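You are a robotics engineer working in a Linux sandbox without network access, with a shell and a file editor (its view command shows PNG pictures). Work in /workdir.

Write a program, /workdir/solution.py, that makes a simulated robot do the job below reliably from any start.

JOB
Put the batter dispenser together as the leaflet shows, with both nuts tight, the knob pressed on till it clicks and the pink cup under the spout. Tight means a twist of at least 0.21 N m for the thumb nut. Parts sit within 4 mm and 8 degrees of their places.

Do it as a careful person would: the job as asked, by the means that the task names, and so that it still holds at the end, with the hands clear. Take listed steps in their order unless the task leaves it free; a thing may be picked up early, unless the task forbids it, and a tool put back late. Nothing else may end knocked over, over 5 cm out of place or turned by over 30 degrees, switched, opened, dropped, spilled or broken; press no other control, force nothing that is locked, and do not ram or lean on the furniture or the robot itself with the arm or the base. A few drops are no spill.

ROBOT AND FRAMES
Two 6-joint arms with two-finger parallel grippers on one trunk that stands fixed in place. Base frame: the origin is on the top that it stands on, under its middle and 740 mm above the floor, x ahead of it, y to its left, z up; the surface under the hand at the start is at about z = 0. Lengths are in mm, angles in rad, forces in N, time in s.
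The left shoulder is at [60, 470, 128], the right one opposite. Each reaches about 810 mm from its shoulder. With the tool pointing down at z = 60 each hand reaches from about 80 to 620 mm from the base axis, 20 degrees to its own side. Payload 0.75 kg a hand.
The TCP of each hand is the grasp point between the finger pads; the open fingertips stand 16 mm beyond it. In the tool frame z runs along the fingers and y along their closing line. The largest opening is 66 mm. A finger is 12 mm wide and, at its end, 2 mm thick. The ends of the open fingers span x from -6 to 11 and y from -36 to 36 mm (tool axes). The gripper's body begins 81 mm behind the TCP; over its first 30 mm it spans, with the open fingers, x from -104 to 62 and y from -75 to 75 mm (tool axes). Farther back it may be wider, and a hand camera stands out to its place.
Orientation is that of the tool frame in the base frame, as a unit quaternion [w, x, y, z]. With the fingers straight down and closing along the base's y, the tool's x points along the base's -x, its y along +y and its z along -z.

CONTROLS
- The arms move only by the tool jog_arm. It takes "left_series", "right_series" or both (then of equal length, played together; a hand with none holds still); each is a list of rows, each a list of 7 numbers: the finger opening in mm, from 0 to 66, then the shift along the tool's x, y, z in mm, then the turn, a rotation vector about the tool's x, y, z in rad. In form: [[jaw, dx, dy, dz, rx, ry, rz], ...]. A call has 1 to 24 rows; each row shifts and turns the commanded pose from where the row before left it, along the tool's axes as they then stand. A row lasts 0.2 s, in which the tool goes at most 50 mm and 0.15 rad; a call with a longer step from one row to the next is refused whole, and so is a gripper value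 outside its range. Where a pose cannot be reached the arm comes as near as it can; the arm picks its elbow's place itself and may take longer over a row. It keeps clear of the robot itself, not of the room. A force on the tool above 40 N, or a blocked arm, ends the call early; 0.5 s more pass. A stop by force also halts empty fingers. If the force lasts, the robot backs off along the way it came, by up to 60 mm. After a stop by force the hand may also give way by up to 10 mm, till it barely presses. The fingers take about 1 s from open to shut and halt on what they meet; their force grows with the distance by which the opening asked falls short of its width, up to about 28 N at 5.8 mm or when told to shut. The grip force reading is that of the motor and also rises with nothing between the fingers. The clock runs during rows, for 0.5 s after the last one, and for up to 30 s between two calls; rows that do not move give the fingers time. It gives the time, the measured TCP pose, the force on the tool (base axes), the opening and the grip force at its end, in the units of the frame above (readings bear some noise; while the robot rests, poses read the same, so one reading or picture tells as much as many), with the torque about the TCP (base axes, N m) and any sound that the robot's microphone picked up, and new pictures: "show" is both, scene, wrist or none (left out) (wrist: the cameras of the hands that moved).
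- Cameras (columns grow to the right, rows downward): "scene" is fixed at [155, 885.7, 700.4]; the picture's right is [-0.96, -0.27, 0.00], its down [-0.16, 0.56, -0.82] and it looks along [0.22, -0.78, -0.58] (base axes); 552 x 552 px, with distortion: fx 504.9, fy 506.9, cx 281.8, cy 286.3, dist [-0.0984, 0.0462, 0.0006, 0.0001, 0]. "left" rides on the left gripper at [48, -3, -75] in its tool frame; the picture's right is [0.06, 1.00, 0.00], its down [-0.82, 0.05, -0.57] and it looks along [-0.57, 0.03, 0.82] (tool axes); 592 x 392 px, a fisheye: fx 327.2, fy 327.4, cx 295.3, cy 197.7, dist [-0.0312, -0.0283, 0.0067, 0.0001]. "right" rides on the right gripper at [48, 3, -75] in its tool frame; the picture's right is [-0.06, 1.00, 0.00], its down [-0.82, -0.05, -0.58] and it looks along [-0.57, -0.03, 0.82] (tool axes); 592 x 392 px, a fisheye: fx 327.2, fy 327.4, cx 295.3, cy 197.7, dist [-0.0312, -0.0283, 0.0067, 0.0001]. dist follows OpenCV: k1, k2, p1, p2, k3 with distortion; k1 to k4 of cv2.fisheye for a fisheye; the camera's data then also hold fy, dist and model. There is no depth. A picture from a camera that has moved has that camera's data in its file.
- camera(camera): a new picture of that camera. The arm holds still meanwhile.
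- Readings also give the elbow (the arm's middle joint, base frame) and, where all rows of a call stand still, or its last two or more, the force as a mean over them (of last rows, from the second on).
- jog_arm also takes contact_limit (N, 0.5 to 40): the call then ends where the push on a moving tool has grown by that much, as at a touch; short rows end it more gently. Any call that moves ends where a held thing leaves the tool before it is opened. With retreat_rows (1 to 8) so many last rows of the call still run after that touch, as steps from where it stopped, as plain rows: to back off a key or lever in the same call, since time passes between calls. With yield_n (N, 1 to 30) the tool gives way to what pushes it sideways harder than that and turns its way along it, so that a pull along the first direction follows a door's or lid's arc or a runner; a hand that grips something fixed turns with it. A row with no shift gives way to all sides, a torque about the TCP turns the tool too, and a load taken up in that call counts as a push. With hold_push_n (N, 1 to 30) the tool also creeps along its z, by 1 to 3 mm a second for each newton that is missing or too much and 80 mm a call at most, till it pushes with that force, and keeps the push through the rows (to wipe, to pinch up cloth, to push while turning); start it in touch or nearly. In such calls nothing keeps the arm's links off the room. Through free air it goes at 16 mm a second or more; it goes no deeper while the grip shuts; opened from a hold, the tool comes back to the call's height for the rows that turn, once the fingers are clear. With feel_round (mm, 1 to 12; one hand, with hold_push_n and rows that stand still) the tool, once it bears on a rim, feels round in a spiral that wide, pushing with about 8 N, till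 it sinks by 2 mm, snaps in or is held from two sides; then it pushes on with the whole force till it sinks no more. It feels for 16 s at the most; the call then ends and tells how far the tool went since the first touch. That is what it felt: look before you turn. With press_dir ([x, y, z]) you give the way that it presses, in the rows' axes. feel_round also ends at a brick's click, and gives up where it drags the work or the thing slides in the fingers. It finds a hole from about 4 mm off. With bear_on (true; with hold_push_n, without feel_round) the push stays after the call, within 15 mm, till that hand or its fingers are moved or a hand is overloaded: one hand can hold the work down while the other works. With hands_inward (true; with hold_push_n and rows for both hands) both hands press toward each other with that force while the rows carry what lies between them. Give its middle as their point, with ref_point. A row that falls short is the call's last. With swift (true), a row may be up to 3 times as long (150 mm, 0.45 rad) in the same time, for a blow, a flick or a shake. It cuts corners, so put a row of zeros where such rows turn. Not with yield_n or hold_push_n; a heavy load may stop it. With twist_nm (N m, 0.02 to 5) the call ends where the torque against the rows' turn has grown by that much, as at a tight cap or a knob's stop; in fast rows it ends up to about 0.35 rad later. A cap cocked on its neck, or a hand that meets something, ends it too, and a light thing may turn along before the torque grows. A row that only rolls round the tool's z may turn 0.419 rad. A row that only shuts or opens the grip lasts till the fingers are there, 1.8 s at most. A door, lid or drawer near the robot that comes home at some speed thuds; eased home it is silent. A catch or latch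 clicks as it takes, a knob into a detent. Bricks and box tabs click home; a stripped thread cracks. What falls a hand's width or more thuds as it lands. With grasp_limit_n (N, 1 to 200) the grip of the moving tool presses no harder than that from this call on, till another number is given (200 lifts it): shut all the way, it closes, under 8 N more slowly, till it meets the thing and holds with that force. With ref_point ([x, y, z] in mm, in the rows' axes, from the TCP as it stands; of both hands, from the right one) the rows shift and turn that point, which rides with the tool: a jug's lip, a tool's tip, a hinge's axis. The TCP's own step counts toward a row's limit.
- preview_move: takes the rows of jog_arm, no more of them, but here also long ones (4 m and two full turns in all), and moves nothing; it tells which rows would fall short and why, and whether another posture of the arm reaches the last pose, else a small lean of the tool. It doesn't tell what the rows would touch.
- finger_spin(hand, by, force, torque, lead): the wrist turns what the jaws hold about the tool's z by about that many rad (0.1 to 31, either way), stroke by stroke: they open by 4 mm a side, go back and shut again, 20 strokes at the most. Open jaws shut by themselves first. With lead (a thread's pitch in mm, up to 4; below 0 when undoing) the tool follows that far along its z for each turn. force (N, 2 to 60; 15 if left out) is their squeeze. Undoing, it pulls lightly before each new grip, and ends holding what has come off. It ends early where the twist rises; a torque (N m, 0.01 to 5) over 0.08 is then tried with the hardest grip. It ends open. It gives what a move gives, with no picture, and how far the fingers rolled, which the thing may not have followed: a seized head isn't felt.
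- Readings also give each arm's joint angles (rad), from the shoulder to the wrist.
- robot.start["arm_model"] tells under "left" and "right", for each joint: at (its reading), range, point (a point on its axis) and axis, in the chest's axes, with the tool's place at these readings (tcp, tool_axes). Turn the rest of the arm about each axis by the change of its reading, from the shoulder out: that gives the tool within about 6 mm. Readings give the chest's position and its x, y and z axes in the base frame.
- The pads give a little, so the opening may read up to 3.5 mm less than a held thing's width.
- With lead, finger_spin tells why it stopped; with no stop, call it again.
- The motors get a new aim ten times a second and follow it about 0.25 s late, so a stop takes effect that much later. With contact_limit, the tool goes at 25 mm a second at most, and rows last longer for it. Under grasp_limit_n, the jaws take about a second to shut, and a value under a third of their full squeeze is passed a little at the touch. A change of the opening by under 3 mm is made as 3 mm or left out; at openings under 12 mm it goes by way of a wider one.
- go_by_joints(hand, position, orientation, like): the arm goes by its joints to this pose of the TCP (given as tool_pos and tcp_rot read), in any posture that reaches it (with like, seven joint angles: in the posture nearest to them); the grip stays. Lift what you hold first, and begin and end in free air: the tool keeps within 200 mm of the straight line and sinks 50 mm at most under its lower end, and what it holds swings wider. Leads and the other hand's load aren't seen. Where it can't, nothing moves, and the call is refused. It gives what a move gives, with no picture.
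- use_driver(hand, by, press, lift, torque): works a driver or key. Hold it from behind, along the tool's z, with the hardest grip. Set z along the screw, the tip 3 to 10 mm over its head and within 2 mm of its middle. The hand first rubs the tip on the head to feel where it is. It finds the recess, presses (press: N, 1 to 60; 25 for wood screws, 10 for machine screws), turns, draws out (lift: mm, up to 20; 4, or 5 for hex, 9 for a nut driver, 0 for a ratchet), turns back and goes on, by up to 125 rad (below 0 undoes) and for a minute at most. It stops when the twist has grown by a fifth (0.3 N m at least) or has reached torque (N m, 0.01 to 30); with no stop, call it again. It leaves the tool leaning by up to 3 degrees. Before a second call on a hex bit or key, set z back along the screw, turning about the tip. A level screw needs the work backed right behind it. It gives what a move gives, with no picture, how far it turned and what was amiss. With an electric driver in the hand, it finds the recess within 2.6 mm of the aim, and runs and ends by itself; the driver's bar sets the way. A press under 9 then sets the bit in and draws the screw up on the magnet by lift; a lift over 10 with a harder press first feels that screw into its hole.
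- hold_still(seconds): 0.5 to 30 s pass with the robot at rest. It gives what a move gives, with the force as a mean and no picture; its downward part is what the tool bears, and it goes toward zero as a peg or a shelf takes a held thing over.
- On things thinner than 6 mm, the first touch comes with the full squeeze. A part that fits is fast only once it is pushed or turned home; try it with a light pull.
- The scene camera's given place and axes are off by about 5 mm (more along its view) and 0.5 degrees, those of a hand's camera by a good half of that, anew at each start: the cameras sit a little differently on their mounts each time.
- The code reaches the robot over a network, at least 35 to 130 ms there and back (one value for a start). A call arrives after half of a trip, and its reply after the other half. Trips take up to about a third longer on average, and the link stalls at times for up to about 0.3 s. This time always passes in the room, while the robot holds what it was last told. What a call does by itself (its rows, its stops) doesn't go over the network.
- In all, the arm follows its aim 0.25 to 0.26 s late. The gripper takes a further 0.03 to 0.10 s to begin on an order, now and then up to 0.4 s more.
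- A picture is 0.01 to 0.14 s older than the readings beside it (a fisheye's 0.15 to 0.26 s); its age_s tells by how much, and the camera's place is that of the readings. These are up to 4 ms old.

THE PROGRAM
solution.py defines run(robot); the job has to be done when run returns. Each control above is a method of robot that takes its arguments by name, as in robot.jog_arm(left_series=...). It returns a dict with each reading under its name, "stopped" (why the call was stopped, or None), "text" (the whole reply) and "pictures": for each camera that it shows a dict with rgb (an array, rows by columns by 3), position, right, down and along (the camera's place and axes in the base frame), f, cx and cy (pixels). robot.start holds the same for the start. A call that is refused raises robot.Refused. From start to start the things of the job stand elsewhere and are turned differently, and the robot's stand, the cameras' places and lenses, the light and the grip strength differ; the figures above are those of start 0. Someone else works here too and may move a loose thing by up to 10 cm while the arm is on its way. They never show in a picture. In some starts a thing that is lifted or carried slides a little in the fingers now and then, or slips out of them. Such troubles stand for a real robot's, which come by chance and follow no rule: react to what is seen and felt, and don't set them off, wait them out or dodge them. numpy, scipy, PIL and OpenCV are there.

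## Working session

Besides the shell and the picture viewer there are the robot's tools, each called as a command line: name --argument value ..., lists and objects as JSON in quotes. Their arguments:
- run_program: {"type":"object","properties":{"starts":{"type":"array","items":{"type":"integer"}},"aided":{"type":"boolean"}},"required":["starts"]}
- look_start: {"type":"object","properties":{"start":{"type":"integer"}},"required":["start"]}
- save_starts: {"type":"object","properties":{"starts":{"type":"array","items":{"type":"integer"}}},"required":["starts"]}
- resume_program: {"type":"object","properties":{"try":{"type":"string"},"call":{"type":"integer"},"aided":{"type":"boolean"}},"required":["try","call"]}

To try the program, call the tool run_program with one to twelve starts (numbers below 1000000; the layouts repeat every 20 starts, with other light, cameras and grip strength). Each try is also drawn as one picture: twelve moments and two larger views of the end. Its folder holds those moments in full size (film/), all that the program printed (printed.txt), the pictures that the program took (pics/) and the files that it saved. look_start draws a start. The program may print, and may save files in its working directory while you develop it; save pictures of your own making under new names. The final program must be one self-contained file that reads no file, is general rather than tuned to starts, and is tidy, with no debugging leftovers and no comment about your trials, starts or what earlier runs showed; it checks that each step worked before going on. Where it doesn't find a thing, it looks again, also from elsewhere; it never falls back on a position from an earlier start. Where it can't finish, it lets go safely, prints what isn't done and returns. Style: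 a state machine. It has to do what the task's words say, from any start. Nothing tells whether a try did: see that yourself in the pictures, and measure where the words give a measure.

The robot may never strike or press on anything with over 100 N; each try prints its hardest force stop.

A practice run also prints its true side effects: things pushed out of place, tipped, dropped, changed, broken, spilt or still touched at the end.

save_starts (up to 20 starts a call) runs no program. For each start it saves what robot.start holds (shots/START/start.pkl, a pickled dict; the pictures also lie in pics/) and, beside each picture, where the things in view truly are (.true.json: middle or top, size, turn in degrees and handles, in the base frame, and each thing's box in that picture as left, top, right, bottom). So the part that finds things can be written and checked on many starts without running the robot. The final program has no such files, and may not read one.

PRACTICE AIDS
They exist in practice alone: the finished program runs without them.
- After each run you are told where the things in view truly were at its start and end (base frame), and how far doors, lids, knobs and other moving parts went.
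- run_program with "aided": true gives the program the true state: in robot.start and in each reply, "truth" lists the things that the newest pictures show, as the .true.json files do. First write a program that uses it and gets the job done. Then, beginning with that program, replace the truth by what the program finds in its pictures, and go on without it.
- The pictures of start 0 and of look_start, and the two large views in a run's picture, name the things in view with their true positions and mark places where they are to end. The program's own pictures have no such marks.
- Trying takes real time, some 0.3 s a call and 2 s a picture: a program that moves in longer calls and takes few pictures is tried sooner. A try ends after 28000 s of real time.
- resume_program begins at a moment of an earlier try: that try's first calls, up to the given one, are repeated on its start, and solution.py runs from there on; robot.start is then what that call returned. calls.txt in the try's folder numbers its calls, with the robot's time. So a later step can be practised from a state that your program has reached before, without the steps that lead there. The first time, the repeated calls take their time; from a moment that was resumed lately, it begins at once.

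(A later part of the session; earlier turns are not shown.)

```bash
cd /workdir; cat src/86_skills.py
```

```text
# ----------------------------------------------------------------------------- skills

LOOKOUTS = ((210, 390, -90), (170, 150, -30), (330, 110, -70), (290, 260, 10), (410, 280, -50), (470, 400, -95))


class Worker:
    """Looks at parts, takes them and sets them down."""

    def __init__(self, robot):
        self.world, self.board = World(), Part("board")
        self.rig, self.finder = Rig(robot, self.world), Finder(self.world, self.board)
        self.planner = Planner(self.rig, self.board)

    def load(self, hand):
        return next((part for part in self.world.parts if part.holder is hand), None)

    def go(self, hand, goal, jaw=None):
        """Travels to a posture, sending the other hand home if it is in the way."""
        jaw, other = hand.jaw if jaw is None else jaw, self.rig.other(hand)
        route = self.planner.space(hand, max(jaw, hand.opening)).route(hand.joints, goal)
        if route is None and travel(other.joints, other.home) > 40 and goal is not hand.home:
            self.park(other)
            route = self.planner.space(hand, max(jaw, hand.opening)).route(hand.joints, goal)
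        if route is None:
            raise Trouble("no free route for the %s hand" % hand.name)
        hand.jaw = jaw
        self.rig.move({hand: route})

    def reach(self, hand, tool, jaw=None):
        goal = min(hand.postures(tool), key=discomfort, default=None)
        if goal is None:
            raise Trouble("a pose is out of reach")
        self.go(hand, goal, jaw)

    def park(self, *hands):
        for hand in hands:
            if travel(hand.joints, hand.home) > 40:
                self.go(hand, hand.home)

    def look_round(self, variant):
        """Pictures of the whole table, from places that change with the variant."""
        views, swerve = [], turn(Z * 2.4 * variant) @ X * min(variant, 1)
        self.park(*self.rig.hands)
        for hand in self.rig.hands:
            for x, y, yaw in LOOKOUTS:
                tool = pose((x + 30 * swerve[0], (y + 30 * swerve[1]) * hand.side, 290), facing((yaw + 15 * swerve[0]) * hand.side * DEG))
                space = self.planner.space(hand, WIDEST)
                paths = (space.along([shifted(tool, rise * Z)], 25) for rise in (0, 45, 80))
                for path in itertools.islice(filter(None, paths), 1):
                    self.go(hand, path[0], WIDEST)
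                    views.append(self.rig.picture(hand))
            self.park(hand)
        return views

    def watch(self, hands, focus, parts, avoid=(), **options):
        """Takes one of the free hands to where it sees the parts well; returns that hand, or None."""
        choices = {hand: self.planner.viewpoint(hand, focus, parts, avoid, **options) for hand in hands}
        hand = max(hands, key=lambda each: choices[each][0])
        if choices[hand][0] > 0:
            self.go(hand, choices[hand][1], WIDEST)
            return hand
        return None

    def close_looks(self, part):
        """Pictures of a part from two sides."""
        views, near = [], max(140, 2.2 * part.reach)
        for _ in range(2):
            hand = self.watch(self.rig.hands, part.centre(), [part], [view.eye for view in views], radius=part.reach,
                              distances=(near, near + 45, near + 110), slopes=(20, 32, 45, 60))
            if hand:
                views.append(self.rig.picture(hand))
        return views

    def inspect(self, part):
        """Makes sure from near how a part lies; tells whether it is there."""
        views = self.close_looks(part)
        found = bool(views) and self.finder.refind(views, part)
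        if found:
            self.level(part)
            self.world.fit(views, [part])
            debug_views(self, views, [part])
        return found

    def level(self, part):
        """A part that stands nearly upright on one floor stands quite upright on it."""
        foot = place(part.frame, part.skin[part.skin[:, 2] < part.skin[:, 2].min() + 1])
        if part.name == "stand":
            if lean(part.frame) < 2 * DEG:
                flat = pose(np.r_[part.frame[:2, 3], BOARD_TOP], swing(part.frame[:3, 2], Z) @ part.frame[:3, :3])
                self.world.put(part, flat, spread(2, 0.2, 0.0007, 0.01))
        elif part.name in SMALL and lean(part.frame) < 12 * DEG and abs(self.finder.floor(foot) - part.frame[2, 3]).max() < 4:
            self.world.put(part, resting(part, np.r_[part.centre()[:2], self.finder.floor(foot).max()]), spread(1, 0.5, 0.002))
        elif part.name != "yoke":
            self.world.put(part, righted(part.frame), spread(1, 1, 0.01))

    def follow(self, views, parts, near, far=None):
        """Refits parts of which the first may have moved a little, or else by more; returns its support, 0 if it is not seen."""
        fits = []
        for doubt, searches in ((near, (5,)), (far, (24, 4))):
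            if doubt is not None and max([support for support, _ in fits], default=0) < CLEARLY_SEEN:
                saved = self.world.snapshot()
                self.world.loosen(parts[0], doubt)
                self.world.fit(views, parts, searches=searches)
                support, count = self.world.support(views, parts[0])
                log("   follow", parts[0].name, searches[0], round(support, 2), count, np.array([100 * self.world.support([v], p)[0] for p in parts for v in views]).round())
                debug_views(self, views, parts)
                if support > SEEN and count > 12:
                    fits.append((support - 0.002 * searches[0], self.world.snapshot()))
                self.world.restore(saved, views)
        if not fits:
            return 0.0
        support, snapshot = max(fits, key=lambda fit: fit[0])
        self.world.restore(snapshot, views)
        return support

    def look(self, hands):
        return [self.rig.picture(hand) for hand in hands]

    def grips(self, hand, part):
        return max(part.grip.width - 6, 0.8) < hand.opening < part.grip.width + 4

    def close_in(self, part, hand, hold):
        """Brings the open fingers round a part, looking at it on the way."""
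        rig = self.rig
        self.reach(hand, backed(part.frame @ hold, APPROACH), gape(part.grip))
        for distance in (22, 5):
            before = part.centre()
            seen = self.follow(self.look([hand]), [part], spread(1, 0.3, 0.003, 0.005), spread(8, 0.5, 0.005, 0.05))
            if not seen or norm(part.centre() - before) > 7:
                raise Trouble("the %s is not where it was" % part.name)
            tool = part.frame @ hold
            rig.settle(hand, backed(tool, max(distance, min(norm(hand.now()[:3, 3] - tool[:3, 3]) - 8, 35))), tolerance=1.5, tries=4)
            rig.glide(hand, backed(tool, distance))
        if rig.settle(hand, tool, part.grip.depth * Z) > 4:
            raise Trouble("the fingers do not get round the %s" % part.name)

    def grasp(self, part, hand, hold):
        self.park(self.rig.other(hand))
        self.close_in(part, hand, hold)
        self.rig.set_jaws([hand], 0, part.grip.force)
        log("   grip opening %.1f" % hand.opening)
        if not self.grips(hand, part):
            raise Trouble("the fingers missed the %s" % part.name)
        frame = inverse(hand.now()) @ part.frame
        self.world.put(part, shifted(frame, -Y * (frame @ hold)[1, 3]), spread(0.5, 0.5, 0.01, 0.01), hand)

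    def follow_load(self, part, eyes, others=()):
        """Refits a held part, and the things near it, from new pictures."""
        views = self.look(eyes)
        if not self.grips(part.holder, part) or not self.follow(views, [part, *others], spread(1, 1, 0.03, 0.01), spread(4, 4, 0.15, 0.05)):
            raise Trouble("the %s has slipped" % part.name)
        log("   in hand", describe(part.frame))
        return views

    def refind_load(self, part):
        """Looks with both hands how a part now sits in the fingers; tells whether they see it."""
        hand, before = part.holder, part.frame
        at, pads = hand.now() @ before, place(hand.now(), part.grip.depth * Z)
        eye = self.watch([self.rig.other(hand)], place(at, part.middle), [part], [place(hand.now(), hand.mount[:3, 3])], radius=part.reach)
        views = self.look(filter(None, (hand, eye)))
        guesses = [(0, turned(at, turn(hand.now()[:3, 1] * angle * DEG), pads)) for angle in range(-60, 61, 12)]
        found = self.finder.choose(views, part, guesses, (24, 8, 4))
        self.world.put(part, inverse(hand.now()) @ part.frame if found else before, spread(1, 1, 0.02, 0.02), hand)
        return bool(found)

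    def let_go(self, hand, opening):
        """Opens the fingers and draws them back."""
        part = self.load(hand)
        if part:
            self.world.put(part, hand.now() @ part.frame, spread(1, 1, 0.02, 0.01))
        self.rig.set_jaws([hand], opening)
        self.withdraw(hand)

    def withdraw(self, hand):
        for distance in (APPROACH, 0.75 * APPROACH, 0.5 * APPROACH):
            if hand.posture_near(backed(hand.now(), distance), hand.joints, margin=0.05) is not None:
                self.rig.glide(hand, backed(hand.now(), distance), 10)
                break

    def rise(self, hand, height):
        """Goes straight up, by the height or as far as the arm allows."""
        for share in (1, 0.7, 0.4):
            joints = hand.posture_near(shifted(hand.now(), share * height * Z), hand.joints, margin=0.05)
            if joints is not None and abs(joints - hand.joints).max() < 1.0:
                self.rig.glide(hand, shifted(hand.now(), share * height * Z))
                break

    def lower(self, part, mouth, seat, guided=0.0):
        """Lowers a held part from mouth to seat till it bears; returns the height that is left.
        Below the height guided, the part is left to find its own way sideways."""
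        hand, last = part.holder, np.inf
        foot, span = part.frame[:3, 3], max(mouth[2, 3] - seat[2, 3], 1.0)
        for _ in range(60):
            here, push = place(hand.now(), foot), -hand.strain(foot)[2]
            height = here[2] - seat[2, 3]
            log("     lower h %.1f push %.1f off" % (height, push), (here - blend(seat, mouth, np.clip(height / span, 0, 1))[:3, 3])[:2], hand.force)
            if push > 12 or height < -2.5 or (push > (3.5 if height < 2 else 7) and last - height < 0.7):
                break
            step = 3.0 if height > span - 3 else np.clip((height - 3) / 2, 2.5, 14)
            at = blend(seat, mouth, np.clip((height - step) / span, 0, 1))
            at[2, 3], last = here[2] - step, height
            if height < guided:
                at[:2, 3] += np.clip(here - at[:3, 3], -2.5, 2.5)[:2] - 0.5 * hand.strain(foot)[:2]
            self.rig.move({hand: [hand.correction(at @ inverse(part.frame), foot, 0.04)]}, 10, free=False)
        return height

    def stand_on_board(self, part, rest):
        """Sets a held part down in a resting pose."""
        hand = part.holder
        self.reach(hand, shifted(rest, LIFT * Z) @ inverse(part.frame))
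        self.follow([self.rig.picture(hand)], [part, self.board], spread(1, 1, 0.03, 0.01), spread(4, 4, 0.15, 0.05))
        self.rig.glide(hand, shifted(rest, 9 * Z) @ inverse(part.frame))
        self.rig.settle(hand, shifted(rest, 5 * Z) @ inverse(part.frame), part.frame[:3, 3], 1.5, 0.03, 5)
        self.lower(part, shifted(rest, 5 * Z), rest)
        self.let_go(hand, release_gape(part.grip))

    def carry(self, stand, site, holds):
        """Moves the stand to a site, a post in each hand."""
        rig = self.rig
        for hand, hold in holds.items():
            self.close_in(stand, hand, hold)
        rig.set_jaws(rig.hands, 0)
        if not all(self.grips(hand, stand) for hand in rig.hands):
            raise Trouble("the fingers missed the posts")
        frames, paths = carry_frames(stand.frame, site), {}
        frames = [blend(a, b, share) for a, b in zip(frames, frames[1:]) for share in (0.5, 1)] + [shifted(site, -2 * Z)]
        for hand in rig.hands:
            hold, path = inverse(stand.frame) @ hand.now(), [hand.joints]
            for frame in frames:
                path.append(hand.posture_near(frame @ hold, path[-1]))
                if path[-1] is None:
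                    raise Trouble("the stand's site is out of reach")
            paths[hand] = path[1:]
        heights = {hand: hand.now()[2, 3] for hand in rig.hands}
        try:
            rig.move(paths, 9, free=False)
        except Trouble:
            rig.move({hand: [hand.posture_for(shifted(hand.now(), (heights[hand] - hand.now()[2, 3]) * Z))] for hand in rig.hands}, 8, False)
            raise
        log("   carried", [(describe(hand.now()), hand.force, hand.opening) for hand in rig.hands])
        self.world.put(stand, site, spread(4, 1, 0.005, 0.03))
        for hand in rig.hands:
            rig.relax(hand)
        rig.set_jaws(rig.hands, gape(stand.grip))
        for hand in rig.hands:
            self.withdraw(hand)
```

```bash
cd /workdir; cat src/70_hand.py src/60_world.py
```

```text
# -------------------------------------------------------------------------- the hands

SAG = np.array([0, 46, 19, 100, 70, 0]) * 1e-3
PLAY, PLAY_UNDER_LOAD = np.array([2, 4.6, 3, 4, 4, 4]) * 1e-3, np.array([0, 30, 11, 0, 0, 0]) * 1e-3
LEVERS, LEVEL_FIRST = np.array([450, 500, 400, 150, 220, 110.0]), np.array([1, 1, 0.4])


class Trouble(Exception):
    """A step did not work out and has to be tried anew."""


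def travel(a, b):
    return norm((b - a) * LEVERS)


class Hand(Arm):
    """An arm with soft joints, whose command has to lead it by their sag and dead band."""

    def __init__(self, name, side):
        super().__init__(side)
        self.name, self.jaw, self.drift = name, WIDEST, np.zeros(6)
        self.joints = self.command = self.opening = self.force = self.twist = None
        self.home = self.postures(pose((290, 380 * side, 330), facing(-0.37 * side, 0.2)))[0]

    def note(self, reply):
        angles = np.delete(reply[self.name + "_joint angles"], 2)
        rotation = Rotation.from_quat(np.roll(reply[self.name + "_tcp_rot"], -1)).as_matrix()
        self.joints = self.read_posture(angles, reply[self.name + "_tool_pos"], rotation, (0.1, 0.002))
        self.opening, self.force = reply[self.name + "_opening"], np.array(reply[self.name + "_wrist_force"])
        self.twist = -rotation[:, 2] @ reply[self.name + "_ft_torque"]

    def now(self):
        return self.tool(self.joints)

    def shoulder(self):
        return self.base[:3, 3]

    def friction(self, joints):
        """Sag and half the dead band of each joint."""
        weight = place(self.tool(joints, False), -120 * Z)
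        load = self.jacobian(joints, False).T @ np.r_[Z, np.cross(weight, Z)] / 1000
        return SAG * load, PLAY + PLAY_UNDER_LOAD * abs(load)

    def slack(self):
        """Where each command lies in its joint's dead band."""
        return self.command - self.joints - self.friction(self.joints)[0] - self.drift

    def strain(self, point):
        """How far the command of a point of the tool lies beyond what the dead bands explain."""
        slack, play = self.slack(), self.friction(self.joints)[1]
        motion = self.jacobian(self.joints) @ (slack - np.clip(slack, -play, play))
        return motion[:3] + np.cross(motion[3:], place(self.now(), point))

    def commands(self, path):
        """Two commands for each posture: one takes up the dead band, the next one moves."""
        out, command, here = [], self.command, self.joints
        for goal in path:
            sense = np.sign(goal - here) * (abs(goal - here) > 2e-4)
            (sag, play), (next_sag, next_play) = self.friction(here), self.friction(goal)
            ready = command + sense * np.maximum(0.8 * play - sense * (command - here - sag - self.drift), 0)
            command = ready + goal - here + next_sag - sag + sense * (next_play - play)
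            out, here = out + [ready, command], goal
        return out

    def learn(self, step, before):
        """A joint that has just moved freely has its command at the edge of its dead band."""
        moved = np.clip(np.sign(step) * (self.joints - before) / 0.012, 0, 1)
        self.drift += moved * (self.slack() - np.sign(step) * self.friction(self.joints)[1])

    def rows(self, commands):
        frames = self.tool(commands, False)
        steps = np.linalg.inv(frames[:-1]) @ frames[1:]
        return np.c_[np.full(len(steps), self.jaw), steps[:, :3, 3], turn_of(steps[:, :3, :3])]

    def posture_for(self, tool):
        joints = self.posture_near(tool, self.joints)
        if joints is None or abs(joints - self.joints).max() > 1.2:
            raise Trouble("a pose is out of reach")
        return joints

    def correction(self, tool, point, tilt):
        """The posture that puts a point of the tool in its place. The wrist rests while the tilt
        is fine, and no joint turns back through its dead band for a trifle."""
        if norm(turn_of(tool[:3, :3] @ self.now()[:3, :3].T)) > tilt:
            return self.posture_for(tool)
        joints = self.joints.copy()
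        for _ in range(2):
            at, slope = place(self.tool(joints), point), self.jacobian(joints)[:, :3]
            slope = slope[:3] - skew(at) @ slope[3:]
            joints[:3] += np.linalg.solve(slope, place(tool, point) - at)
        step = (joints - self.joints)[:3]
        trifling = (norm(slope.T * LEVEL_FIRST) * abs(step) < 0.3) & (step * self.slack()[:3] < 0)
        joints[:3] -= step * trifling
        return joints


class Rig:
    """Moves the hands and takes the pictures."""

    def __init__(self, robot, world):
        self.robot, self.world, self.clicks = robot, world, 0
        self.hands = self.left, self.right = Hand("left", 1), Hand("right", -1)
        self.note(robot.start)
        for hand in self.hands:
            hand.command = hand.joints
            world.enter(hand, hand.SPREAD)

    def other(self, hand):
        return self.right if hand is self.left else self.left

    def note(self, reply):
        for hand in self.hands:
            hand.note(reply)

    def jog(self, series, **options):
        try:
            reply = self.robot.jog_arm(**{hand.name + "_series": np.asarray(rows).tolist() for hand, rows in series.items()}, **options)
        except self.robot.Refused as refusal:
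            raise Trouble("a move was refused: %s" % refusal) from None
        self.note(reply)
        self.clicks += any(line.startswith("heard") and ("snap" in line or "click" in line) for line in reply["text"].splitlines())
        return reply

    def postures(self):
        return {hand: hand.joints for hand in self.hands}

    def openings(self):
        return {hand: hand.opening for hand in self.hands}

    def picture(self, hand):
        picture = self.robot.camera(camera=hand.name)["pictures"][hand.name]
        tool = camera_pose(picture) @ inverse(hand.nominal_mount)
        hand.joints = hand.read_posture(hand.joints, tool[:3, 3], tool[:3, :3], (0.05, 0.0001))
        self.world.loosen(hand, np.r_[np.full(6, 1e-4), np.zeros(12)])
        return View(picture, hand, self.postures(), self.openings())

    def play(self, tracks, stride=35.0, rest=1, **options):
        """Runs the hands' commands through their tracks of joint commands, in step with each other."""
        dense = {hand: [hand.command] for hand in tracks}
        for goals in zip(*tracks.values()):
            lines = {hand: np.linspace(dense[hand][-1], goal, 9) for hand, goal in zip(tracks, goals)}
            rows = np.vstack([hand.rows(commands) for hand, commands in lines.items()])
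            count = int(8.5 * max(norm(rows[:, 1:4]).max() / stride, norm(rows[:, 4:]).max() / 0.12)) + 1
            for hand, commands in lines.items():
                dense[hand].extend(np.linspace(commands[0], commands[-1], count + 1)[1:])
        dense = {hand: np.array(commands + commands[-1:] * rest) for hand, commands in dense.items()}
        for first in range(0, max(map(len, dense.values())) - 1, 24):
            parts = {hand: commands[first:first + 25] for hand, commands in dense.items()}
            reply = self.jog({hand: hand.rows(part) for hand, part in parts.items()}, **options)
            for hand, part in parts.items():
                hand.command = hand.posture_near(hand.tool(part[-1], False), hand.joints, False, -1)
            if reply["stopped"] or any(travel(hand.command, hand.joints) > 120 for hand in tracks):
                self.resync(*tracks)
                raise Trouble("a move was stopped: %s" % reply["stopped"])

    def resync(self, *hands):
        for hand in hands:
            hand.command, hand.drift = hand.joints, np.zeros(6)

    def move(self, paths, stride=35.0, free=True):
        """Takes the hands along their paths of postures, which have the same length."""
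        before = {hand: ([hand.joints] + list(path))[-2] for hand, path in paths.items()}
        self.play({hand: hand.commands(path) for hand, path in paths.items()}, stride, 1 if stride > 14 else 3)
        for hand, path in paths.items():
            if free:
                hand.learn(path[-1] - before[hand], before[hand])

    def settle(self, hand, tool, point=0 * Z, tolerance=0.8, tilt=0.02, tries=8, free=True):
        """Creeps up on a near pose; returns the distance that is left."""
        for left in range(tries, -1, -1):
            miss = norm((place(tool, point) - place(hand.now(), point)) * LEVEL_FIRST)
            leaning = norm(turn_of(tool[:3, :3] @ hand.now()[:3, :3].T)) > tilt
            if not left or (miss < tolerance and not leaning):
                return miss
            self.move({hand: [hand.correction(tool, point, tilt if left > tries // 2 else 3 * tilt)]}, 12, free)

    def glide(self, hand, tool, stride=15.0, free=True):
        """Goes straight to a near pose."""
        start = hand.now()
        count = int(norm(tool[:3, 3] - start[:3, 3]) / 40) + 1
        self.move({hand: [hand.posture_for(blend(start, tool, (i + 1) / count)) for i in range(count)]}, stride, free)

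    def relax(self, hand):
        """Sets each command to the middle of its dead band, so that the hand gives way evenly."""
        self.play({hand: [hand.command - hand.slack()]})

    def roll(self, hand, angle):
        """Turns the last joint alone, clockwise as the hand sees it."""
        count = int(abs(angle) / 0.35) + 1
        reply = self.jog({hand: [[hand.jaw, 0, 0, 0, 0, 0, angle / count]] * count + [[hand.jaw, 0, 0, 0, 0, 0, 0]] * 2})
        hand.command = hand.command - np.eye(6)[5] * hand.side * angle
        if reply["stopped"]:
            self.resync(hand)
            raise Trouble("a turn was stopped: %s" % reply["stopped"])

    def push(self, hand, force, rows, **options):
        """Presses straight down with a force while so many rows pass."""
        down = -hand.now()[2, :3]
        self.jog({hand: [[hand.jaw, 0, 0, 0, 0, 0, 0]] * rows}, hold_push_n=force, press_dir=down.tolist(), **options)
        self.resync(hand)

    def set_jaws(self, hands, opening, force=200):
        for hand in hands:
            hand.jaw = opening
        self.play({hand: [hand.command] for hand in hands}, rest=6 if force < 20 else 4, grasp_limit_n=force)


# ------------------------------------------------------------------------ the world

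SEEN, CLEARLY_SEEN = 0.47, 0.72


def spread(across, up, tilt, spin=0.0):
    return np.array([across, across, up, tilt, tilt, spin]) + 1e-4


class Part:
    """A rigid thing. Its frame is given in the world, or in the tool of the arm that holds it."""

    def __init__(self, name):
        self.name, self.solids, self.grip = name, SOLIDS[name](), GRIPS.get(name)
        self.skin = np.vstack([solid.skin(5 if self.grip else 12) for solid in self.solids])
        self.middle = (self.skin.min(0) + self.skin.max(0)) / 2
        self.reach = norm(self.skin - self.middle).max()
        self.frame, self.holder = None, None

    def absorb(self, step):
        self.frame = nudged(self.frame @ pose(self.middle), step) @ pose(-self.middle)

    def pose_at(self, joints):
        return self.frame if self.holder is None else self.holder.tool(joints[self.holder]) @ self.frame

    def centre(self):
        return place(self.frame, self.middle)

    def spins(self):
        """The turns about its axis that leave the part as it is."""
        count = 2 if self.name in ("stand", "yoke") else 24
        return [pose(0 * Z, turn(Z * 2 * np.pi * i / count)) for i in range(count)]

    def hides(self, at, points, eye):
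        points, eye = local(at, points), local(at, eye)
        way = unit(points - eye)
        near = norm(np.cross(way, self.middle - eye)) < self.reach
        hidden = np.zeros(len(points), bool)
        if near.any():
            hidden[near] = np.any([solid.hides(points[near], eye) for solid in self.solids], 0)
        return hidden

    def outline(self, at, eye, spacing):
        """Points, spacing rad apart, and tangents of the outline that the part does not hide itself."""
        step = spacing * max(norm(local(at, eye) - self.middle), 60)
        points, tangents = joined([solid.outline(local(at, eye), step) for solid in self.solids])
        points, tangents = place(at, points), tangents @ at[:3, :3].T
        shown = ~self.hides(at, points, eye)
        return points[shown], tangents[shown]


class World:
    """Kalman filter over the arms' corrections, the scene camera and the parts' poses."""

    def __init__(self):
        self.slots, self.covariance, self.parts = {}, np.zeros((0, 0)), []

    def enter(self, item, spread):
        """Gives an item of the state a fresh uncertainty, a vector of spreads or a covariance."""
        size = len(self.covariance)
        if item not in self.slots:
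            self.slots[item] = np.arange(size, size + len(spread))
            self.covariance = np.pad(self.covariance, (0, len(spread)))
        self.covariance[self.slots[item]] = self.covariance[:, self.slots[item]] = 0
        self.loosen(item, spread)

    def loosen(self, item, spread):
        spread = np.asarray(spread, float)
        self.covariance[np.ix_(self.slots[item], self.slots[item])] += np.diag(spread ** 2) if spread.ndim == 1 else spread

    def loosen_together(self, parts, spread):
        """Allows for a common motion of some parts, about the first one's origin and along the world's axes."""
        motion = twists(pose(parts[0].frame[:3, 3])) * spread
        steps = np.vstack([twists(inverse(part.frame @ pose(part.middle))) @ motion for part in parts])
        slots = np.concatenate([self.slots[part] for part in parts])
        self.covariance[np.ix_(slots, slots)] += steps @ steps.T

    def put(self, part, frame, spread, holder=None):
        """Sets a part's frame; spread is along and about the axes of that frame's parent."""
        part.frame, part.holder = frame, holder
        axes = np.kron(np.eye(2), frame[:3, :3].T)
        self.enter(part, axes @ np.diag(np.square(spread)) @ axes.T)
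        if part not in self.parts:
            self.parts.append(part)

    def attach(self, part, base, offset, spread):
        """Sets a part at an offset from its base, sharing that one's uncertainty."""
        self.put(part, base.frame @ offset, spread)
        link = twists(inverse(part.frame @ pose(part.middle)) @ base.frame @ pose(base.middle))
        own, shared = self.slots[part], link @ self.covariance[self.slots[base]]
        self.covariance[own] += shared
        self.covariance[:, own] += shared.T
        self.loosen(part, shared[:, self.slots[base]] @ link.T)

    def lose(self, part):
        part.frame = part.holder = None
        if part in self.parts:
            self.parts.remove(part)

    def snapshot(self):
        return self.covariance.copy(), list(self.parts), {item: dict(vars(item)) for item in self.slots}

    def restore(self, snapshot, views=()):
        covariance, self.parts, fields = snapshot[0], list(snapshot[1]), snapshot[2]
        self.covariance[:len(covariance), :len(covariance)] = covariance
        for item, values in fields.items():
            vars(item).update(values)
        for view in views:
            view.locate()

    def visible(self, view, part, at=None, spacing=3.0):
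        """Points, pixels and normals of the part's outline, as far as nothing hides it."""
        points, tangents = part.outline(part.pose_at(view.joints) if at is None else at, view.eye, spacing / view.focal[0])
        pixels, normals = view.normals(points, tangents)
        shown = sample(view.free, pixels) > 0.99
        shown[shown] = self.in_sight(view.owner, view.eye, points[shown], part, view.joints, view.openings)
        return points[shown], pixels[shown], normals[shown]

    def in_sight(self, owner, eye, points, but, joints, openings):
        shown = np.ones(len(points), bool)
        for other in self.parts:
            if other is not but and shown.any():
                shown[shown] = ~other.hides(other.pose_at(joints), points[shown] + 3 * Z * (other.name == "board"), eye)
        for arm in joints:
            if arm is not owner and shown.any():
                shown[shown] = ~arm_hides(arm.links(joints[arm]), openings[arm], points[shown], eye)
        return shown

    def motions(self, view, part):
        """Motion of the part against the camera, for each number of the state."""
        out = np.zeros((6, len(self.covariance)))
        out[:, self.slots[part]] = twists(part.pose_at(view.joints) @ pose(part.middle))
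        if part.holder is not None:
            out[:, self.slots[part.holder]] = part.holder.sensitivity(view.joints[part.holder], False)
        if view.fisheye:
            out[:, self.slots[view.owner]] -= view.owner.sensitivity(view.joints[view.owner], True)
        else:
            out[:, self.slots[view.owner]] -= twists(view.owner.pose)
        return out

    def support(self, views, part, at=None):
        """The share of the part's visible outline that lies on edges, and its number of points."""
        found = []
        for view in views:
            _, pixels, normals = self.visible(view, part, at)
            if len(pixels):
                miss, strength = view.edges(pixels, normals, 1.0)
                found.extend((abs(miss) < 0.9) & (strength > 3))
        return np.mean(found) if found else 0.0, len(found)

    def fit(self, views, parts, reaches=(2.5, 1.5, 1, 1), searches=()):
        """Updates the state from the parts' outlines: first searched for so many pixels, then led to the edges within reach."""
        items = [item for item in self.slots if not isinstance(item, Part) or item.frame is not None]
        size = len(self.covariance)
        prior = np.linalg.inv(self.covariance)
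        shake_prior = np.diag(np.repeat([0.15, 0.0005], 3) ** -2.0)
        total, shakes = np.zeros(size), [np.zeros(6) for _ in views]
        for view in views:
            view.shake.pose = np.eye(4)
            view.locate()
        for reach, search in [(search / 2, search) for search in searches] + [(reach, 0) for reach in reaches]:
            terms = [self.edge_terms(view, parts, reach, search) for view in views]
            step, shake_steps = np.zeros(size), [np.zeros(6) for _ in views]
            for _ in range(3):
                information, pull, backs = prior.copy(), -prior @ total, []
                for rows, shake, shake_step in zip(terms, shakes, shake_steps):
                    both, push = np.zeros((size + 6, size + 6)), np.zeros(size + 6)
                    for slopes, motion, miss, weight in rows:
                        rest = miss - slopes @ (motion @ np.r_[step, shake_step])
                        weight = weight / (1 + (rest / (0.6 * reach)) ** 2) ** (1 if search else 2)
                        both += motion.T @ (slopes.T @ (slopes * weight[:, None])) @ motion
                        push += motion.T @ (slopes.T @ (weight * miss))
                    ease = np.linalg.inv(both[size:, size:] + shake_prior)
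                    link, own = both[:size, size:], push[size:] - shake_prior @ shake
                    information += both[:size, :size] - link @ ease @ link.T
                    pull += push[:size] - link @ ease @ own
                    backs.append((ease, link, own))
                step = np.linalg.solve(information, pull)
                shake_steps = [ease @ (own - link.T @ step) for ease, link, own in backs]
            total += step
            for item in items:
                item.absorb(step[self.slots[item]])
            for view, shake, shake_step in zip(views, shakes, shake_steps):
                shake += shake_step
                view.shake.absorb(shake_step)
                view.locate()
        covariance = np.linalg.inv(information)
        self.covariance = (covariance + covariance.T) / 2

    def edge_terms(self, view, parts, reach, search):
        rows = []
        for part in parts:
            points, pixels, normals = self.visible(view, part)
            if len(points) < 8:
                continue
            if search:
                miss, weight = view.match(pixels, normals, search, part.name == "spring")
            else:
                miss, strength = view.edges(pixels, normals, reach)
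                weight = strength / (strength + 8) / reach ** 2 / (1 + len(points) / 120)
            motion = np.c_[self.motions(view, part), -twists(view.pose)]
            rows.append((view.slopes(points, normals), motion, miss, weight))
        return rows
```

```bash
cd /workdir; cat src/78_finder.py src/80_plans.py src/30_parts.py
```

```text
# ----------------------------------------------------------------------------- finding

def table_grid(step):
    xs, ys = np.arange(60, 760, step), np.arange(-560, 560, step)
    return np.stack(np.meshgrid(xs, ys, [0.0], indexing="ij"), -1)[:, :, 0]


def colour_share(masks, colour, points):
    """In what share of the views, each within its mask, a point has the colour; near views count for more."""
    hits, total = np.zeros(points.shape[:-1]), np.zeros(points.shape[:-1])
    for view, mask in masks.items():
        pixels = view.project(points)
        weight = sample(mask, pixels) * (250 / norm(points - view.eye).clip(250)) ** 2
        hits += weight * sample(view.tints[colour], pixels)
        total += weight
    return hits / (total + 0.15)


def attitudes(part):
    """The rotations in which a part is looked for."""
    if part.name == "leaflet":
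        return [turn(Z * yaw * DEG) @ turn(Y * LEAFLET_LEAN) for yaw in range(-30, 31, 5)]
    if part.name in ("stand", "yoke"):
        return [turn(Z * yaw * DEG) for yaw in range(0, 180, 5)]
    tilts = dict(funnel=(0, 66, 75, 180), rod=(0, 84, 96), spring=(0, 90), lid=(0, 17, 150, 180)).get(part.name, (0, 22, 48, 75, 100, 135, 180))
    return [turn(Z * heading) @ turn(Y * tilt * DEG) for tilt in tilts
            for heading in np.linspace(0, 2 * np.pi, 1 + int((14 + part.reach / 4) * np.sin(tilt * DEG)), endpoint=False)]


class Finder:
    """Finds parts by their colour, then by their outline, in several views at once."""

    def __init__(self, world, board):
        self.world, self.board, self.dice = world, board, np.random.default_rng(0)

    def find_board(self, views):
        """Finds the board as wood on green, and calibrates the arms on it."""
        grid, masks, options = table_grid(8), {view: view.free for view in views}, []
        wood = (colour_share(masks, "wood", grid) - colour_share(masks, "green", grid)).astype(np.float32)
        offsets = np.stack(np.meshgrid(*[np.arange(-480, 481, 8)] * 2, [0], indexing="ij"), -1)[:, :, 0]
        for yaw in np.arange(-45, 46, 2) * DEG:
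            beyond = (abs(offsets @ turn(Z * yaw))[..., :2] - BOARD_HALF).max(-1)
            merit = cv2.filter2D(wood, -1, -np.sign(beyond) * (abs(beyond) < 48), borderType=cv2.BORDER_CONSTANT)
            options.append((merit.max(), pose(grid.reshape(-1, 3)[merit.argmax()], turn(Z * yaw))))
        self.world.put(self.board, max(options, key=lambda option: option[0])[1], spread(15, 0.2, 0.0005, 0.04))
        self.world.fit(views, [self.board], (24, 16, 10, 6, 4, 3, 2, 1.5, 1))
        return self.world.support(views, self.board)[0] > 0.5

    def floor(self, points):
        """The height of what a thing at these points would lie on."""
        height = BOARD_TOP * (abs(local(self.board.frame, points)[..., :2]) < BOARD_HALF).all(-1)
        for part in self.world.parts:
            if part.name == "stand":
                on_plate = (abs(local(part.frame, points)[..., :2]) < PLATE_HALF).all(-1)
                height = np.where(on_plate, part.frame[2, 3] + PLATE_TOP, height)
        return height

    def unexplained(self, view, colour):
        """The mask of a view without the known things that might have this colour."""
        mask, clouds = view.free.copy(), list(FIXTURES)
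        for part in self.world.parts:
            if colour in ("steel", "glint", "black", "pale") or COLOURS.get(part.name) in (colour, "pink") or part.name == "leaflet":
                flat = part is self.board or (part.name == "stand" and colour != "steel")
                clouds += [place(part.pose_at(view.joints), solid.skin(8)) for solid in part.solids[flat:]]
        for cloud in clouds:
            cloud = cloud[local(view.pose, cloud)[:, 2] > 0]
            if len(cloud) > 2:
                cv2.fillConvexPoly(mask, cv2.convexHull(view.project(cloud).round().astype(np.int32)), 0)
        return cv2.erode(mask, np.ones((7, 7), np.uint8))

    def spots(self, views, part, count):
        """Places on the table that have the part's colour and that nothing known explains."""
        step = np.clip(part.reach / 8, 3, 8)
        grid = table_grid(step)
        heights = dict(leaflet=(50,), stand=(22,), funnel=(45, 100), rod=(8, 39), spring=(7, 14)).get(part.name, (part.middle[2],))
        masks, merit = {view: self.unexplained(view, COLOURS[part.name]) for view in views}, 0
        x, y, _ = local(self.board.frame, grid).transpose(2, 0, 1)
        for height in heights:
            share = colour_share(masks, COLOURS[part.name], grid + Z * (self.floor(grid)[..., None] + height)) * (x < 330) * (abs(y) < 430)
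            blur = min(part.reach, 100 if part.name != "rod" else 12) / 3 / step
            merit = np.maximum(merit, cv2.GaussianBlur(share, (0, 0), blur) - 0.5 * cv2.GaussianBlur(share, (0, 0), 3 * blur))
        peaks = (merit == cv2.dilate(merit, np.ones((7, 7), np.uint8))) & (merit > max(0.04, 0.3 * merit.max()))
        return sorted(zip(merit[peaks], grid[peaks]), key=lambda peak: -peak[0])[:count]

    def merits(self, views, part, frame, motions, blur):
        """How well the part's outline matches, to about blur mm, after each of some small motions (4 x 4) of the frame."""
        edges, total = 0, 1e-6
        for view in views:
            points, tangents = part.outline(frame, view.eye, max(part.reach / 12, 3) / 300)
            if len(points) > 8:
                zoom = max(np.round(800 / norm(view.eye - points.mean(0))) / 2, 1)
                pixels = view.project(points @ motions[:, :3, :3].transpose(0, 2, 1) + motions[:, None, :3, 3])
                edges += view.agreement(pixels, view.normals(points, tangents)[1], blur * zoom, part.name == "spring").sum(1) * zoom ** 0.5
                total += 0.7 * sample(view.free, pixels).sum(1) + 0.3 * len(points)
        return edges / total + np.zeros(len(motions))

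    def polish(self, views, part, frame, doubt):
        """Climbs to the nearest pose that matches well: (merit, frame)."""
        for blur, share in ((3, 1.0), (2, 0.6), (1.5, 0.4), (1, 0.25), (1, 0.15)):
            steps, middle = self.dice.normal(0, share * doubt, (120, 6)), place(frame, part.middle)
            steps[0] = 0
            motions = np.tile(np.eye(4), (len(steps), 1, 1))
            motions[:, :3, :3] = Rotation.from_rotvec(steps[:, 3:]).as_matrix()
            motions[:, :3, 3] = steps[:, :3] + middle - motions[:, :3, :3] @ middle
            merits = self.merits(views, part, frame, motions, blur)
            frame = motions[merits.argmax()] @ frame
        return merits.max(), frame

    def poses_at(self, views, part, spot):
        """The likeliest poses of a part that lies near a spot: (merit, frame) each."""
        centre = spot + Z * (self.floor(spot) + min(part.middle[2], 50))
        views = [view for view in views if sample(view.free, view.project(centre[None]))[0] > 0] or views
        views = sorted(views, key=lambda view: norm(view.eye - centre))[:5]
        reach = dict(leaflet=160, funnel=40, rod=90, stand=75, yoke=40).get(part.name, 8)
        steps = np.linspace(-reach, reach, int(np.sqrt(reach) * 1.1) * 2 + 1)
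        motions = np.array([pose((x, y, 0)) for x in steps for y in steps])
        found = []
        for rotation in attitudes(part):
            frame = pose(spot - rotation @ part.middle, rotation)
            skin = place(frame, part.skin)
            frame[2, 3] += (self.floor(skin) - skin[:, 2]).max()
            for rise in dict(yoke=(0, 12), stand=(0, -6)).get(part.name, (0,)):
                merits = self.merits(views, part, shifted(frame, rise * Z), motions, 3 if reach > 8 else 1.5)
                found.append((merits.max() + 0.03 * (abs(rotation[2, 2]) > 0.99), shifted(motions[merits.argmax()] @ frame, rise * Z)))
        doubt = spread(steps[1] - steps[0], 3, 0, 0) + np.r_[0, 0, 0, np.full(3, min(5 / part.reach, 0.2))]
        found = sorted(found, key=lambda option: -option[0])
        return [self.polish(views, part, frame, doubt) for _, frame in found[:4]] + [option for option in found[:8] if abs(option[1][2, 2]) > 0.99][:1]

    def choose(self, views, part, guesses, searches=()):
        """Enters the part at the best of some (bonus, frame) guesses; returns its support, 0 if none fits."""
        fits, tilt = [], min(4 / part.reach, 0.15)
        for bonus, frame in guesses:
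            saved = self.world.snapshot()
            self.world.put(part, frame, spread(3, 3, tilt, tilt))
            self.world.fit(views, [part], (2.5, 2, 1.5, 1, 1), searches)
            support, count = self.world.support(views, part)
            log("     ", part.name, "bonus %.2f support %.2f" % (bonus, support), count, place(part.frame, part.middle), "tilt %.0f" % (lean(part.frame) / DEG))
            if support > SEEN and count > 20:
                fits.append((support + bonus, support, self.world.snapshot()))
            self.world.restore(saved, views)
            self.world.lose(part)
        if not fits:
            return 0.0
        _, support, snapshot = max(fits, key=lambda fit: fit[0])
        self.world.restore(snapshot, views)
        return support

    def find(self, views, part):
        """Enters the part where the views of the whole table show it; tells whether they do."""
        self.world.lose(part)
        found = []
        for tint, spot in self.spots(views, part, 3):
            if tint ** 2 * 0.3 > max([score for score, _ in found], default=0):
                found += [(merit * tint ** 2 / 2, frame) for merit, frame in self.poses_at(views, part, spot)]
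        return self.choose(views, part, [guess for guess in sorted(found, key=lambda guess: -guess[0])[:5] if guess[0] > 0.015]) > 0

    def refind(self, views, part):
        """Enters the part anew from close views of the place where it was; tells whether they show it."""
        before, saved = part.frame, self.world.snapshot()
        if self.choose(views, part, [(0, before)], (10, 4)) < CLEARLY_SEEN:
            self.world.restore(saved, views)
            guesses = self.poses_at(views, part, part.centre() * [1, 1, 0])
            self.choose(views, part, [(0, frame) for _, frame in guesses] + [(0, before)], (4,))
        return part.frame is not None
# ------------------------------------------------------------------------------ plans

APPROACH, HOVER, LIFT = 45.0, 16.0, 40.0
ANY_PITCH = (0, 15, 30, 45, 60, 75, 90, 105, 120, 135, 150)
LYING = dict(knob=90, nut=38, cup=78)

# A hold is the tool's pose in the part's frame. Spin turns the part's goal about its axis.
Plan = collections.namedtuple("Plan", "cost hand hold spin")


def hold_at(grip, pitch, side=1, heading=0.0):
    rotation = facing(heading, pitch)
    point = np.array(grip.point, float) * [1, side, 1]
    position = point - rotation @ [2 * abs(np.sin(pitch)), 0, grip.depth]
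    lowest = place(pose(position, rotation), [(-3, 0, FINGERTIP), (8, 0, FINGERTIP)])[:, 2].min()
    return pose(position + Z * max(grip.low - lowest, 0) * (abs(pitch) < 1.3), rotation)


def holds(grip, pitches):
    signed = sorted({sign * pitch for pitch in pitches for sign in (1, -1)}, key=abs)
    return [(pitch * DEG, hold_at(grip, pitch * DEG, side)) for pitch in signed for side in ((1, -1) if grip.point[1] else (1,))]


def gape(grip):
    return min(WIDEST, grip.width + 24)


def release_gape(grip):
    return min(WIDEST, grip.width + 16)


def backed(tool, distance):
    return tool @ pose(-distance * Z)


def righted(frame):
    """The frame spun about its z so that its y lies level."""
    level = frame[2, :3]
    return frame @ pose(0 * Z, turn(Z * np.arctan2(level[1], level[0])))


def resting(part, spot, rotation=np.eye(3)):
    """The pose in which a part with this rotation lies on a spot."""
    frame = pose(spot - rotation @ part.middle, rotation)
    return shifted(frame, Z * (spot[2] - place(frame, part.skin)[:, 2].min()))


class Planner:
    """Chooses grasps, routes and viewpoints from what the world model holds."""

    def __init__(self, rig, board):
        self.rig, self.world, self.board = rig, rig.world, board

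    def skins(self, skip=()):
        return [place(part.pose_at(self.rig.postures()), part.skin) for part in self.world.parts if part not in skip]

    def space(self, hand, opening=None, skip=(), alone=False, extra=()):
        held = [part for part in self.world.parts if part.holder is hand]
        obstacles, other = self.skins(held + list(skip)) + list(extra), self.rig.other(hand)
        if not alone:
            obstacles.append(arm_skin(other.links(other.joints), other.opening))
        load = place(held[0].frame, held[0].skin) if held and held[0] not in skip else None
        return Space(hand, self.board, obstacles, hand.opening if opening is None else opening, load)

    @staticmethod
    def best(space, options, margin=2.0):
        """Of (key, tool poses) options, the most comfortable one with room: (cost, key), or None."""
        ranked = []
        for key, tools in options:
            costs = [min(map(discomfort, space.hand.postures(tool, margin=0.08)), default=np.inf) for tool in (tools[0], tools[-1])]
            ranked.append((np.mean(costs), key, tools))
        found = []
        for cost, key, tools in sorted(ranked, key=lambda option: option[0]):
            if cost > min([total for total, _ in found], default=50):
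                break
            path = space.along(tools, margin)
            if path:
                found.append((cost + 0.05 * max(12 - space.gap(path[0]), 0) + 0.1 * max(3 - space.gap(path[-1]), 0), key))
        return min(found, key=lambda option: option[0], default=None)

    def pick_up(self, space, part, at, hold):
        """The best turn of a hold about the part's axis for taking it: (cost, hold), or None."""
        for rise in np.linspace(0, part.grip.rise, 1 + int(np.ceil(part.grip.rise / 4))):
            options = []
            for spin in part.spins():
                tool = shifted(at @ spin @ hold, rise * Z)
                if tool[2, 2] < -0.15 and abs(tool[2, 1]) < 0.5 and space.hand.postures(shifted(tool, LIFT * Z)):
                    options.append((inverse(at) @ tool, [backed(tool, APPROACH), backed(tool, APPROACH / 2), tool]))
            found = self.best(space, options)
            if found or not options:
                return found and (found[0] + 0.05 * rise, found[1])
        return None

    def set_down(self, space, part, mouth, seat, hold):
        """The best spin of a part's goal for bringing it there: (cost, spin), or None."""
        options = []
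        for spin in part.spins():
            first, last = mouth @ spin @ hold, seat @ spin @ hold
            if last[2, 2] < 0.05 and abs(last[2, 1]) < 0.5:
                options.append((spin, [shifted(first, HOVER * Z), blend(first, last, 0.5), backed(last, 25), last]))
        return self.best(space, options)

    def picks(self, part, at, pitches):
        """The ways to take a part from a pose: (cost, hand, hold) each, the best first."""
        found = []
        for hand in self.rig.hands:
            space = self.space(hand, gape(part.grip), [part], True, [place(at, part.skin)])
            for pitch, hold in holds(part.grip, pitches):
                pick = self.pick_up(space, part, at, hold)
                if pick:
                    found.append((pick[0] + 0.5 * pitch ** 2 + 0.3 * (pitch < 0), hand, pick[1]))
        return sorted(found, key=lambda pick: pick[0])

    def transfer(self, part, picks, mouth, seat):
        """The best of the picks for bringing a part to a seat, or None."""
        spaces = {hand: self.space(hand, release_gape(part.grip), [part], True, [place(seat, part.skin)]) for hand in self.rig.hands}
        plans = []
        for cost, hand, hold in picks:
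            put = all(plan.cost > cost for plan in plans) and self.set_down(spaces[hand], part, mouth, seat, hold)
            if put:
                plans.append(Plan(cost + put[0], hand, hold, put[1]))
        return min(plans, key=lambda plan: plan.cost, default=None)

    def free_spots(self, part, near, keep_off=()):
        """Places on the board that have room round them, the nearest first."""
        grid = place(self.board.frame, [(x, y, BOARD_TOP) for x in range(-120, 121, 30) for y in range(-330, 331, 30)])
        points = np.vstack(self.skins([part]) + list(keep_off))
        room = cKDTree(points[points[:, 2] > BOARD_TOP + 4, :2]).query(grid[:, :2])[0] - part.reach
        order = np.argsort(norm(grid - near) - 2 * np.minimum(room, 70))
        return grid[order][room[order] > 22]

    def relay(self, part, picks, near, onward, keep_off=()):
        """A plan and a pose for standing a part on the board, such that onward(pose) holds; or None."""
        for spot in self.free_spots(part, near, keep_off)[:30] if picks else ():
            rest = resting(part, spot)
            plan = self.transfer(part, picks[:8], rest, rest)
            if plan and onward(rest):
                return plan, rest
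        return None

    def lay_down(self, part, picks, near):
        """A plan and a pose for laying a part on its side, from where it can be stood up; or None."""
        for spot, heading in itertools.product(self.free_spots(part, near)[:10:2], np.arange(0, 360, 30) * DEG):
            rest = resting(part, spot, turn(Z * heading) @ turn(Y * LYING[part.name] * DEG))
            plan = self.transfer(part, picks[:8], rest, rest)
            if plan and self.relay(part, self.picks(part, rest, ANY_PITCH[2:5]), near, np.any):
                return plan, rest
        return None

    def clear_share(self, hand, eye, focus, parts, radius):
        """How much of the parts' outlines near the focus an eye would see."""
        shares, postures = [], self.rig.postures()
        for part in parts:
            points = part.outline(part.pose_at(postures), eye, 0.02)[0]
            points = points[norm(points - focus) < radius]
            if len(points):
                shares.append(self.world.in_sight(hand, eye, points, part, postures, self.rig.openings()).mean())
        return (min(shares) + np.mean(shares)) / 2 if shares else 1.0

    def viewpoint(self, hand, focus, parts, avoid=(), distances=(165, 210, 280), slopes=(12, 25, 40, 60), radius=30.0):
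        """A posture whose camera sees much of the parts near the focus, from a new side: (score, posture)."""
        space, options = self.space(hand, WIDEST), []
        for heading, slope, distance in itertools.product(np.arange(0, 360, 20) * DEG, slopes, distances):
            rotation = facing(heading, (55 - slope) * DEG)
            sight = rotation @ hand.mount[:3, 2]
            tool = pose(focus - distance * sight - rotation @ hand.mount[:3, 3], rotation)
            joints = min(hand.postures(tool, margin=0.1), key=discomfort, default=None)
            if joints is not None and joints[2] > 0.4 and abs(joints[4]) > 0.25:
                fresh = min([norm(np.cross(sight, unit(focus - eye))) for eye in avoid], default=1)
                merit = (0.25 + fresh) * min(distances) / distance * np.exp(-0.15 * discomfort(joints) - 0.002 * abs(slope - slopes[1]))
                options.append((merit, joints, focus - distance * sight))
        found = []
        for merit, joints, eye in sorted(options, key=lambda option: -option[0]):
            if len(found) > 24 or merit < max([score for score, _ in found], default=0):
                break
            if space.gap(joints) > 30:
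                found.append((merit * self.clear_share(hand, eye, focus, parts, radius), joints))
        return max(found, key=lambda option: option[0], default=(0, None))


# ---------------------------------------------------------------------------- parts
# A part's frame has its origin in the middle of its foot and z along its axis.

BOARD_HALF, BOARD_TOP = np.array([160.0, 400.0]), 12.0
PLATE_HALF, PLATE_TOP, POST_SPAN, POST_TOP, STUD_TOP = np.array([115.0, 65.0]), 25.0, 95.0, 160.0, 181.0
YOKE_THICKNESS, FLANGE, FUNNEL_TOP, COLLAR_TOP, ROD_TOP, LID_SKIRT = 8.0, 95.5, 135.0, 102.0, 186.0, 7.5

LEAFLET_LEAN = 28.7 * DEG

COLOURS = dict(leaflet="pale", stand="pale", yoke="blue", lid="blue", funnel="steel", rod="red", knob="red", cup="pink",
               nut="black", spring="glint")

# The pads take a part at a point that lies depth beyond the TCP, with their tips above low, or by up to
# rise higher. They lean from the part's axis by one of the pitches (degrees) and squeeze with force.
Grip = collections.namedtuple("Grip", "point width depth low rise pitches force")
GRIPS = {
    "stand": Grip((POST_SPAN, 0, 148), 16, 0, 100, 0, (25, 35, 45, 55, 65, 75), 200),
    "cup": Grip((0, 0, 26), 48, 3, 11, 4, (0, 15, 30, 45, 55), 8),
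    "yoke": Grip((0, 52.8, 4), 14.4, 10, -2, 5, (0, 15, 30, 40), 200),
    "nut": Grip((0, 0, 11.5), 31, 8, 3.5, 5, (0,), 200),
    "funnel": Grip((0, 44.7, 125), 2, 4, 105, 0, (0, 15, 30, 45, 55), 200),
    "rod": Grip((0, 0, 168), 8, 2, 140, 13, (15, 30, 45, 60, 75, 90), 200),
    "spring": Grip((0, 0, 18), 14.6, 7, 7, 8, (20, 30, 40, 50, 70, 90), 200),
    "lid": Grip((0, 0, 22), 26, 8, 14.5, 0, (15, 25, 35, 45), 200),
    "knob": Grip((0, 0, 17), 30, 6, 7, 8, (0, 15, 25, 35, 45, 55), 200),
}


def tube(bore, radius, height, at):
    return Lathe([(bore, 0), (radius, 0), (radius, height), (bore, height), (bore, 0)], at)


def board_solids():
    return [Slab(np.r_[BOARD_HALF, BOARD_TOP / 2], BOARD_TOP / 2 * Z, 1), tube(6.7, 16.6, 26.6, (100, -185, BOARD_TOP)),
            tube(9.3, 20, 27.8, (60, -300, BOARD_TOP)), tube(0, 3.7, 8, (-20, -185, BOARD_TOP))]


def leaflet_solids():
    prop = Hull([(x, y, z) for x, z in ((2, 2), (2, 294), (165, 90)) for y in (-208, 208)])
    return [Slab((0.5, 210, 148), (0.5, 0, 148)), prop]


def stand_solids():
    post = [(0, PLATE_TOP), (7.9, PLATE_TOP), (7.9, POST_TOP), (3.85, POST_TOP), (3.85, 179.5), (3, STUD_TOP), (0, STUD_TOP)]
    return [Slab((115, 65, 7.5), 17.5 * Z, 2), tube(21.6, 24.7, 7.5, PLATE_TOP * Z),
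            Lathe(post, POST_SPAN * X, soft=(4,)), Lathe(post, -POST_SPAN * X, soft=(4,))]


def cup_solids():
    return [Lathe([(0, 0), (18.4, 0), (23.9, 28.7), (25.25, 29.5), (25, 30.5), (22.7, 30), (17.6, 1.4), (0, 1.4)], soft=(2, 3, 4))]


def yoke_solids():
    return [Lozenge(60, 16, POST_SPAN, 45.6, 4.45, YOKE_THICKNESS)]


def nut_solids():
    return [Lathe([(4.1, 0), (7.9, 0), (7.9, 6.2), (15.5, 6.2), (15.5, 17), (4, 17), (4.1, 0)])]


def funnel_solids():
    return [Lathe([(6, 0), (8.9, 0), (8.9, 31), (45, 79.2), (45, FLANGE), (51, FLANGE), (51, 97.6), (45, 97.6), (45, 133.3), (46.25, 134.6),
                   (44.75, FUNNEL_TOP), (43.8, 134.7), (44, 79), (6, 31), (6, 0)], soft=(2, 3, 8, 9, 10, 12, 13))]


def rod_solids():
    return [Lathe([(0, 0), (3.9, 0), (3.9, 28.9), (8.55, 34.3), (8.55, 44.7), (3.9, 48.7), (3.9, 98.9), (8.85, 98.9),
                   (8.85, COLLAR_TOP), (3.9, COLLAR_TOP), (3.9, 183.8), (2.7, ROD_TOP), (0, ROD_TOP)], soft=(3, 4))]


def spring_solids():
    return [Lathe([(0, 0), (7.3, 0), (7.3, 28), (0, 28)], opaque=False)]


def lid_solids():
    return [Lathe([(4.85, 0), (40.6, 0), (43, LID_SKIRT), (47, LID_SKIRT), (47, 11.5), (12.9, 11.5), (12.9, 29.6), (4.85, 29.6), (4.85, 0)])]


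def knob_solids():
    return [Lathe([(0, 16), (4.3, 16), (4.3, 0), (8.9, 0), (8.9, 12), (15, 12), (15, 21.9), (12, 25), (0, 25), (0, 16)], soft=(1,))]


SOLIDS = dict(board=board_solids, leaflet=leaflet_solids, stand=stand_solids, cup=cup_solids, yoke=yoke_solids, nut=nut_solids,
              funnel=funnel_solids, rod=rod_solids, spring=spring_solids, lid=lid_solids, knob=knob_solids)


# -------------------------------------------------------------- the robot's own shape

FINGERTIP, WIDEST, LINK_RADII = 16.0, 66.0, (50.0, 42.0)
HAND_BODY = [Hull.box((-27, 27), (-77, 77), (-112, -76)), Hull.box((25, 63), (-16, 16), (-100, -68)),
             Hull.box((-116, -25), (-28, 28), (-162, -95)), Hull.box((-37, 37), (-36, 36), (-235, -112))]
FINGER = [(-3, 0, FINGERTIP), (8, 0, FINGERTIP), (-3, 2.5, FINGERTIP), (8, 2.5, FINGERTIP),
          (-28, 4, -43), (24, 4, -43), (-28, 26, -43), (24, 26, -43), (-28, 4, -80), (28, 4, -80), (-28, 27, -80), (28, 27, -80)]


@functools.lru_cache(None)
def finger_hulls(opening):
    return [Hull([(x, side * (opening / 2 + y), z) for x, y, z in FINGER]) for side in (-1, 1)]


def segment_gap(points, a, b):
    share = np.clip((points - a) @ (b - a) / ((b - a) @ (b - a)), 0, 1)
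    return norm(points - a - share[:, None] * (b - a))


def arm_hides(frames, opening, points, eye):
    """Which of the points an arm with these link frames hides from the eye."""
    hidden = np.zeros(len(points), bool)
    for hull in finger_hulls(round(opening)) + HAND_BODY:
        hidden |= hull.hides(local(frames[6], points), local(frames[6], eye), 1.5)
    way, far = unit(points - eye), norm(points - eye)
    for a, b, radius in zip(frames[1:3], frames[2:4], LINK_RADII):
        knots = line(a[:3, 3], b[:3, 3], 30)[0] - eye
        along = way @ knots.T
        hidden |= ((norm(knots) ** 2 - along ** 2 < radius ** 2) & (along > 0) & (along < far[:, None])).any(1)
    return hidden


def arm_skin(frames, opening):
    """Points on an arm with these link frames."""
    points = [place(frames[6], hull.skin(12)) for hull in finger_hulls(round(opening)) + HAND_BODY]
    for a, b, radius in zip(frames[1:3], frames[2:4], LINK_RADII):
        way = b[:3, 3] - a[:3, 3]
        sleeve = Lathe([(0, -radius), (radius, -20), (radius, norm(way) + 20), (0, norm(way) + radius)])
        points.append(place(pose(a[:3, 3], swing(Z, way)), sleeve.skin(25)))
    return np.vstack(points)
```

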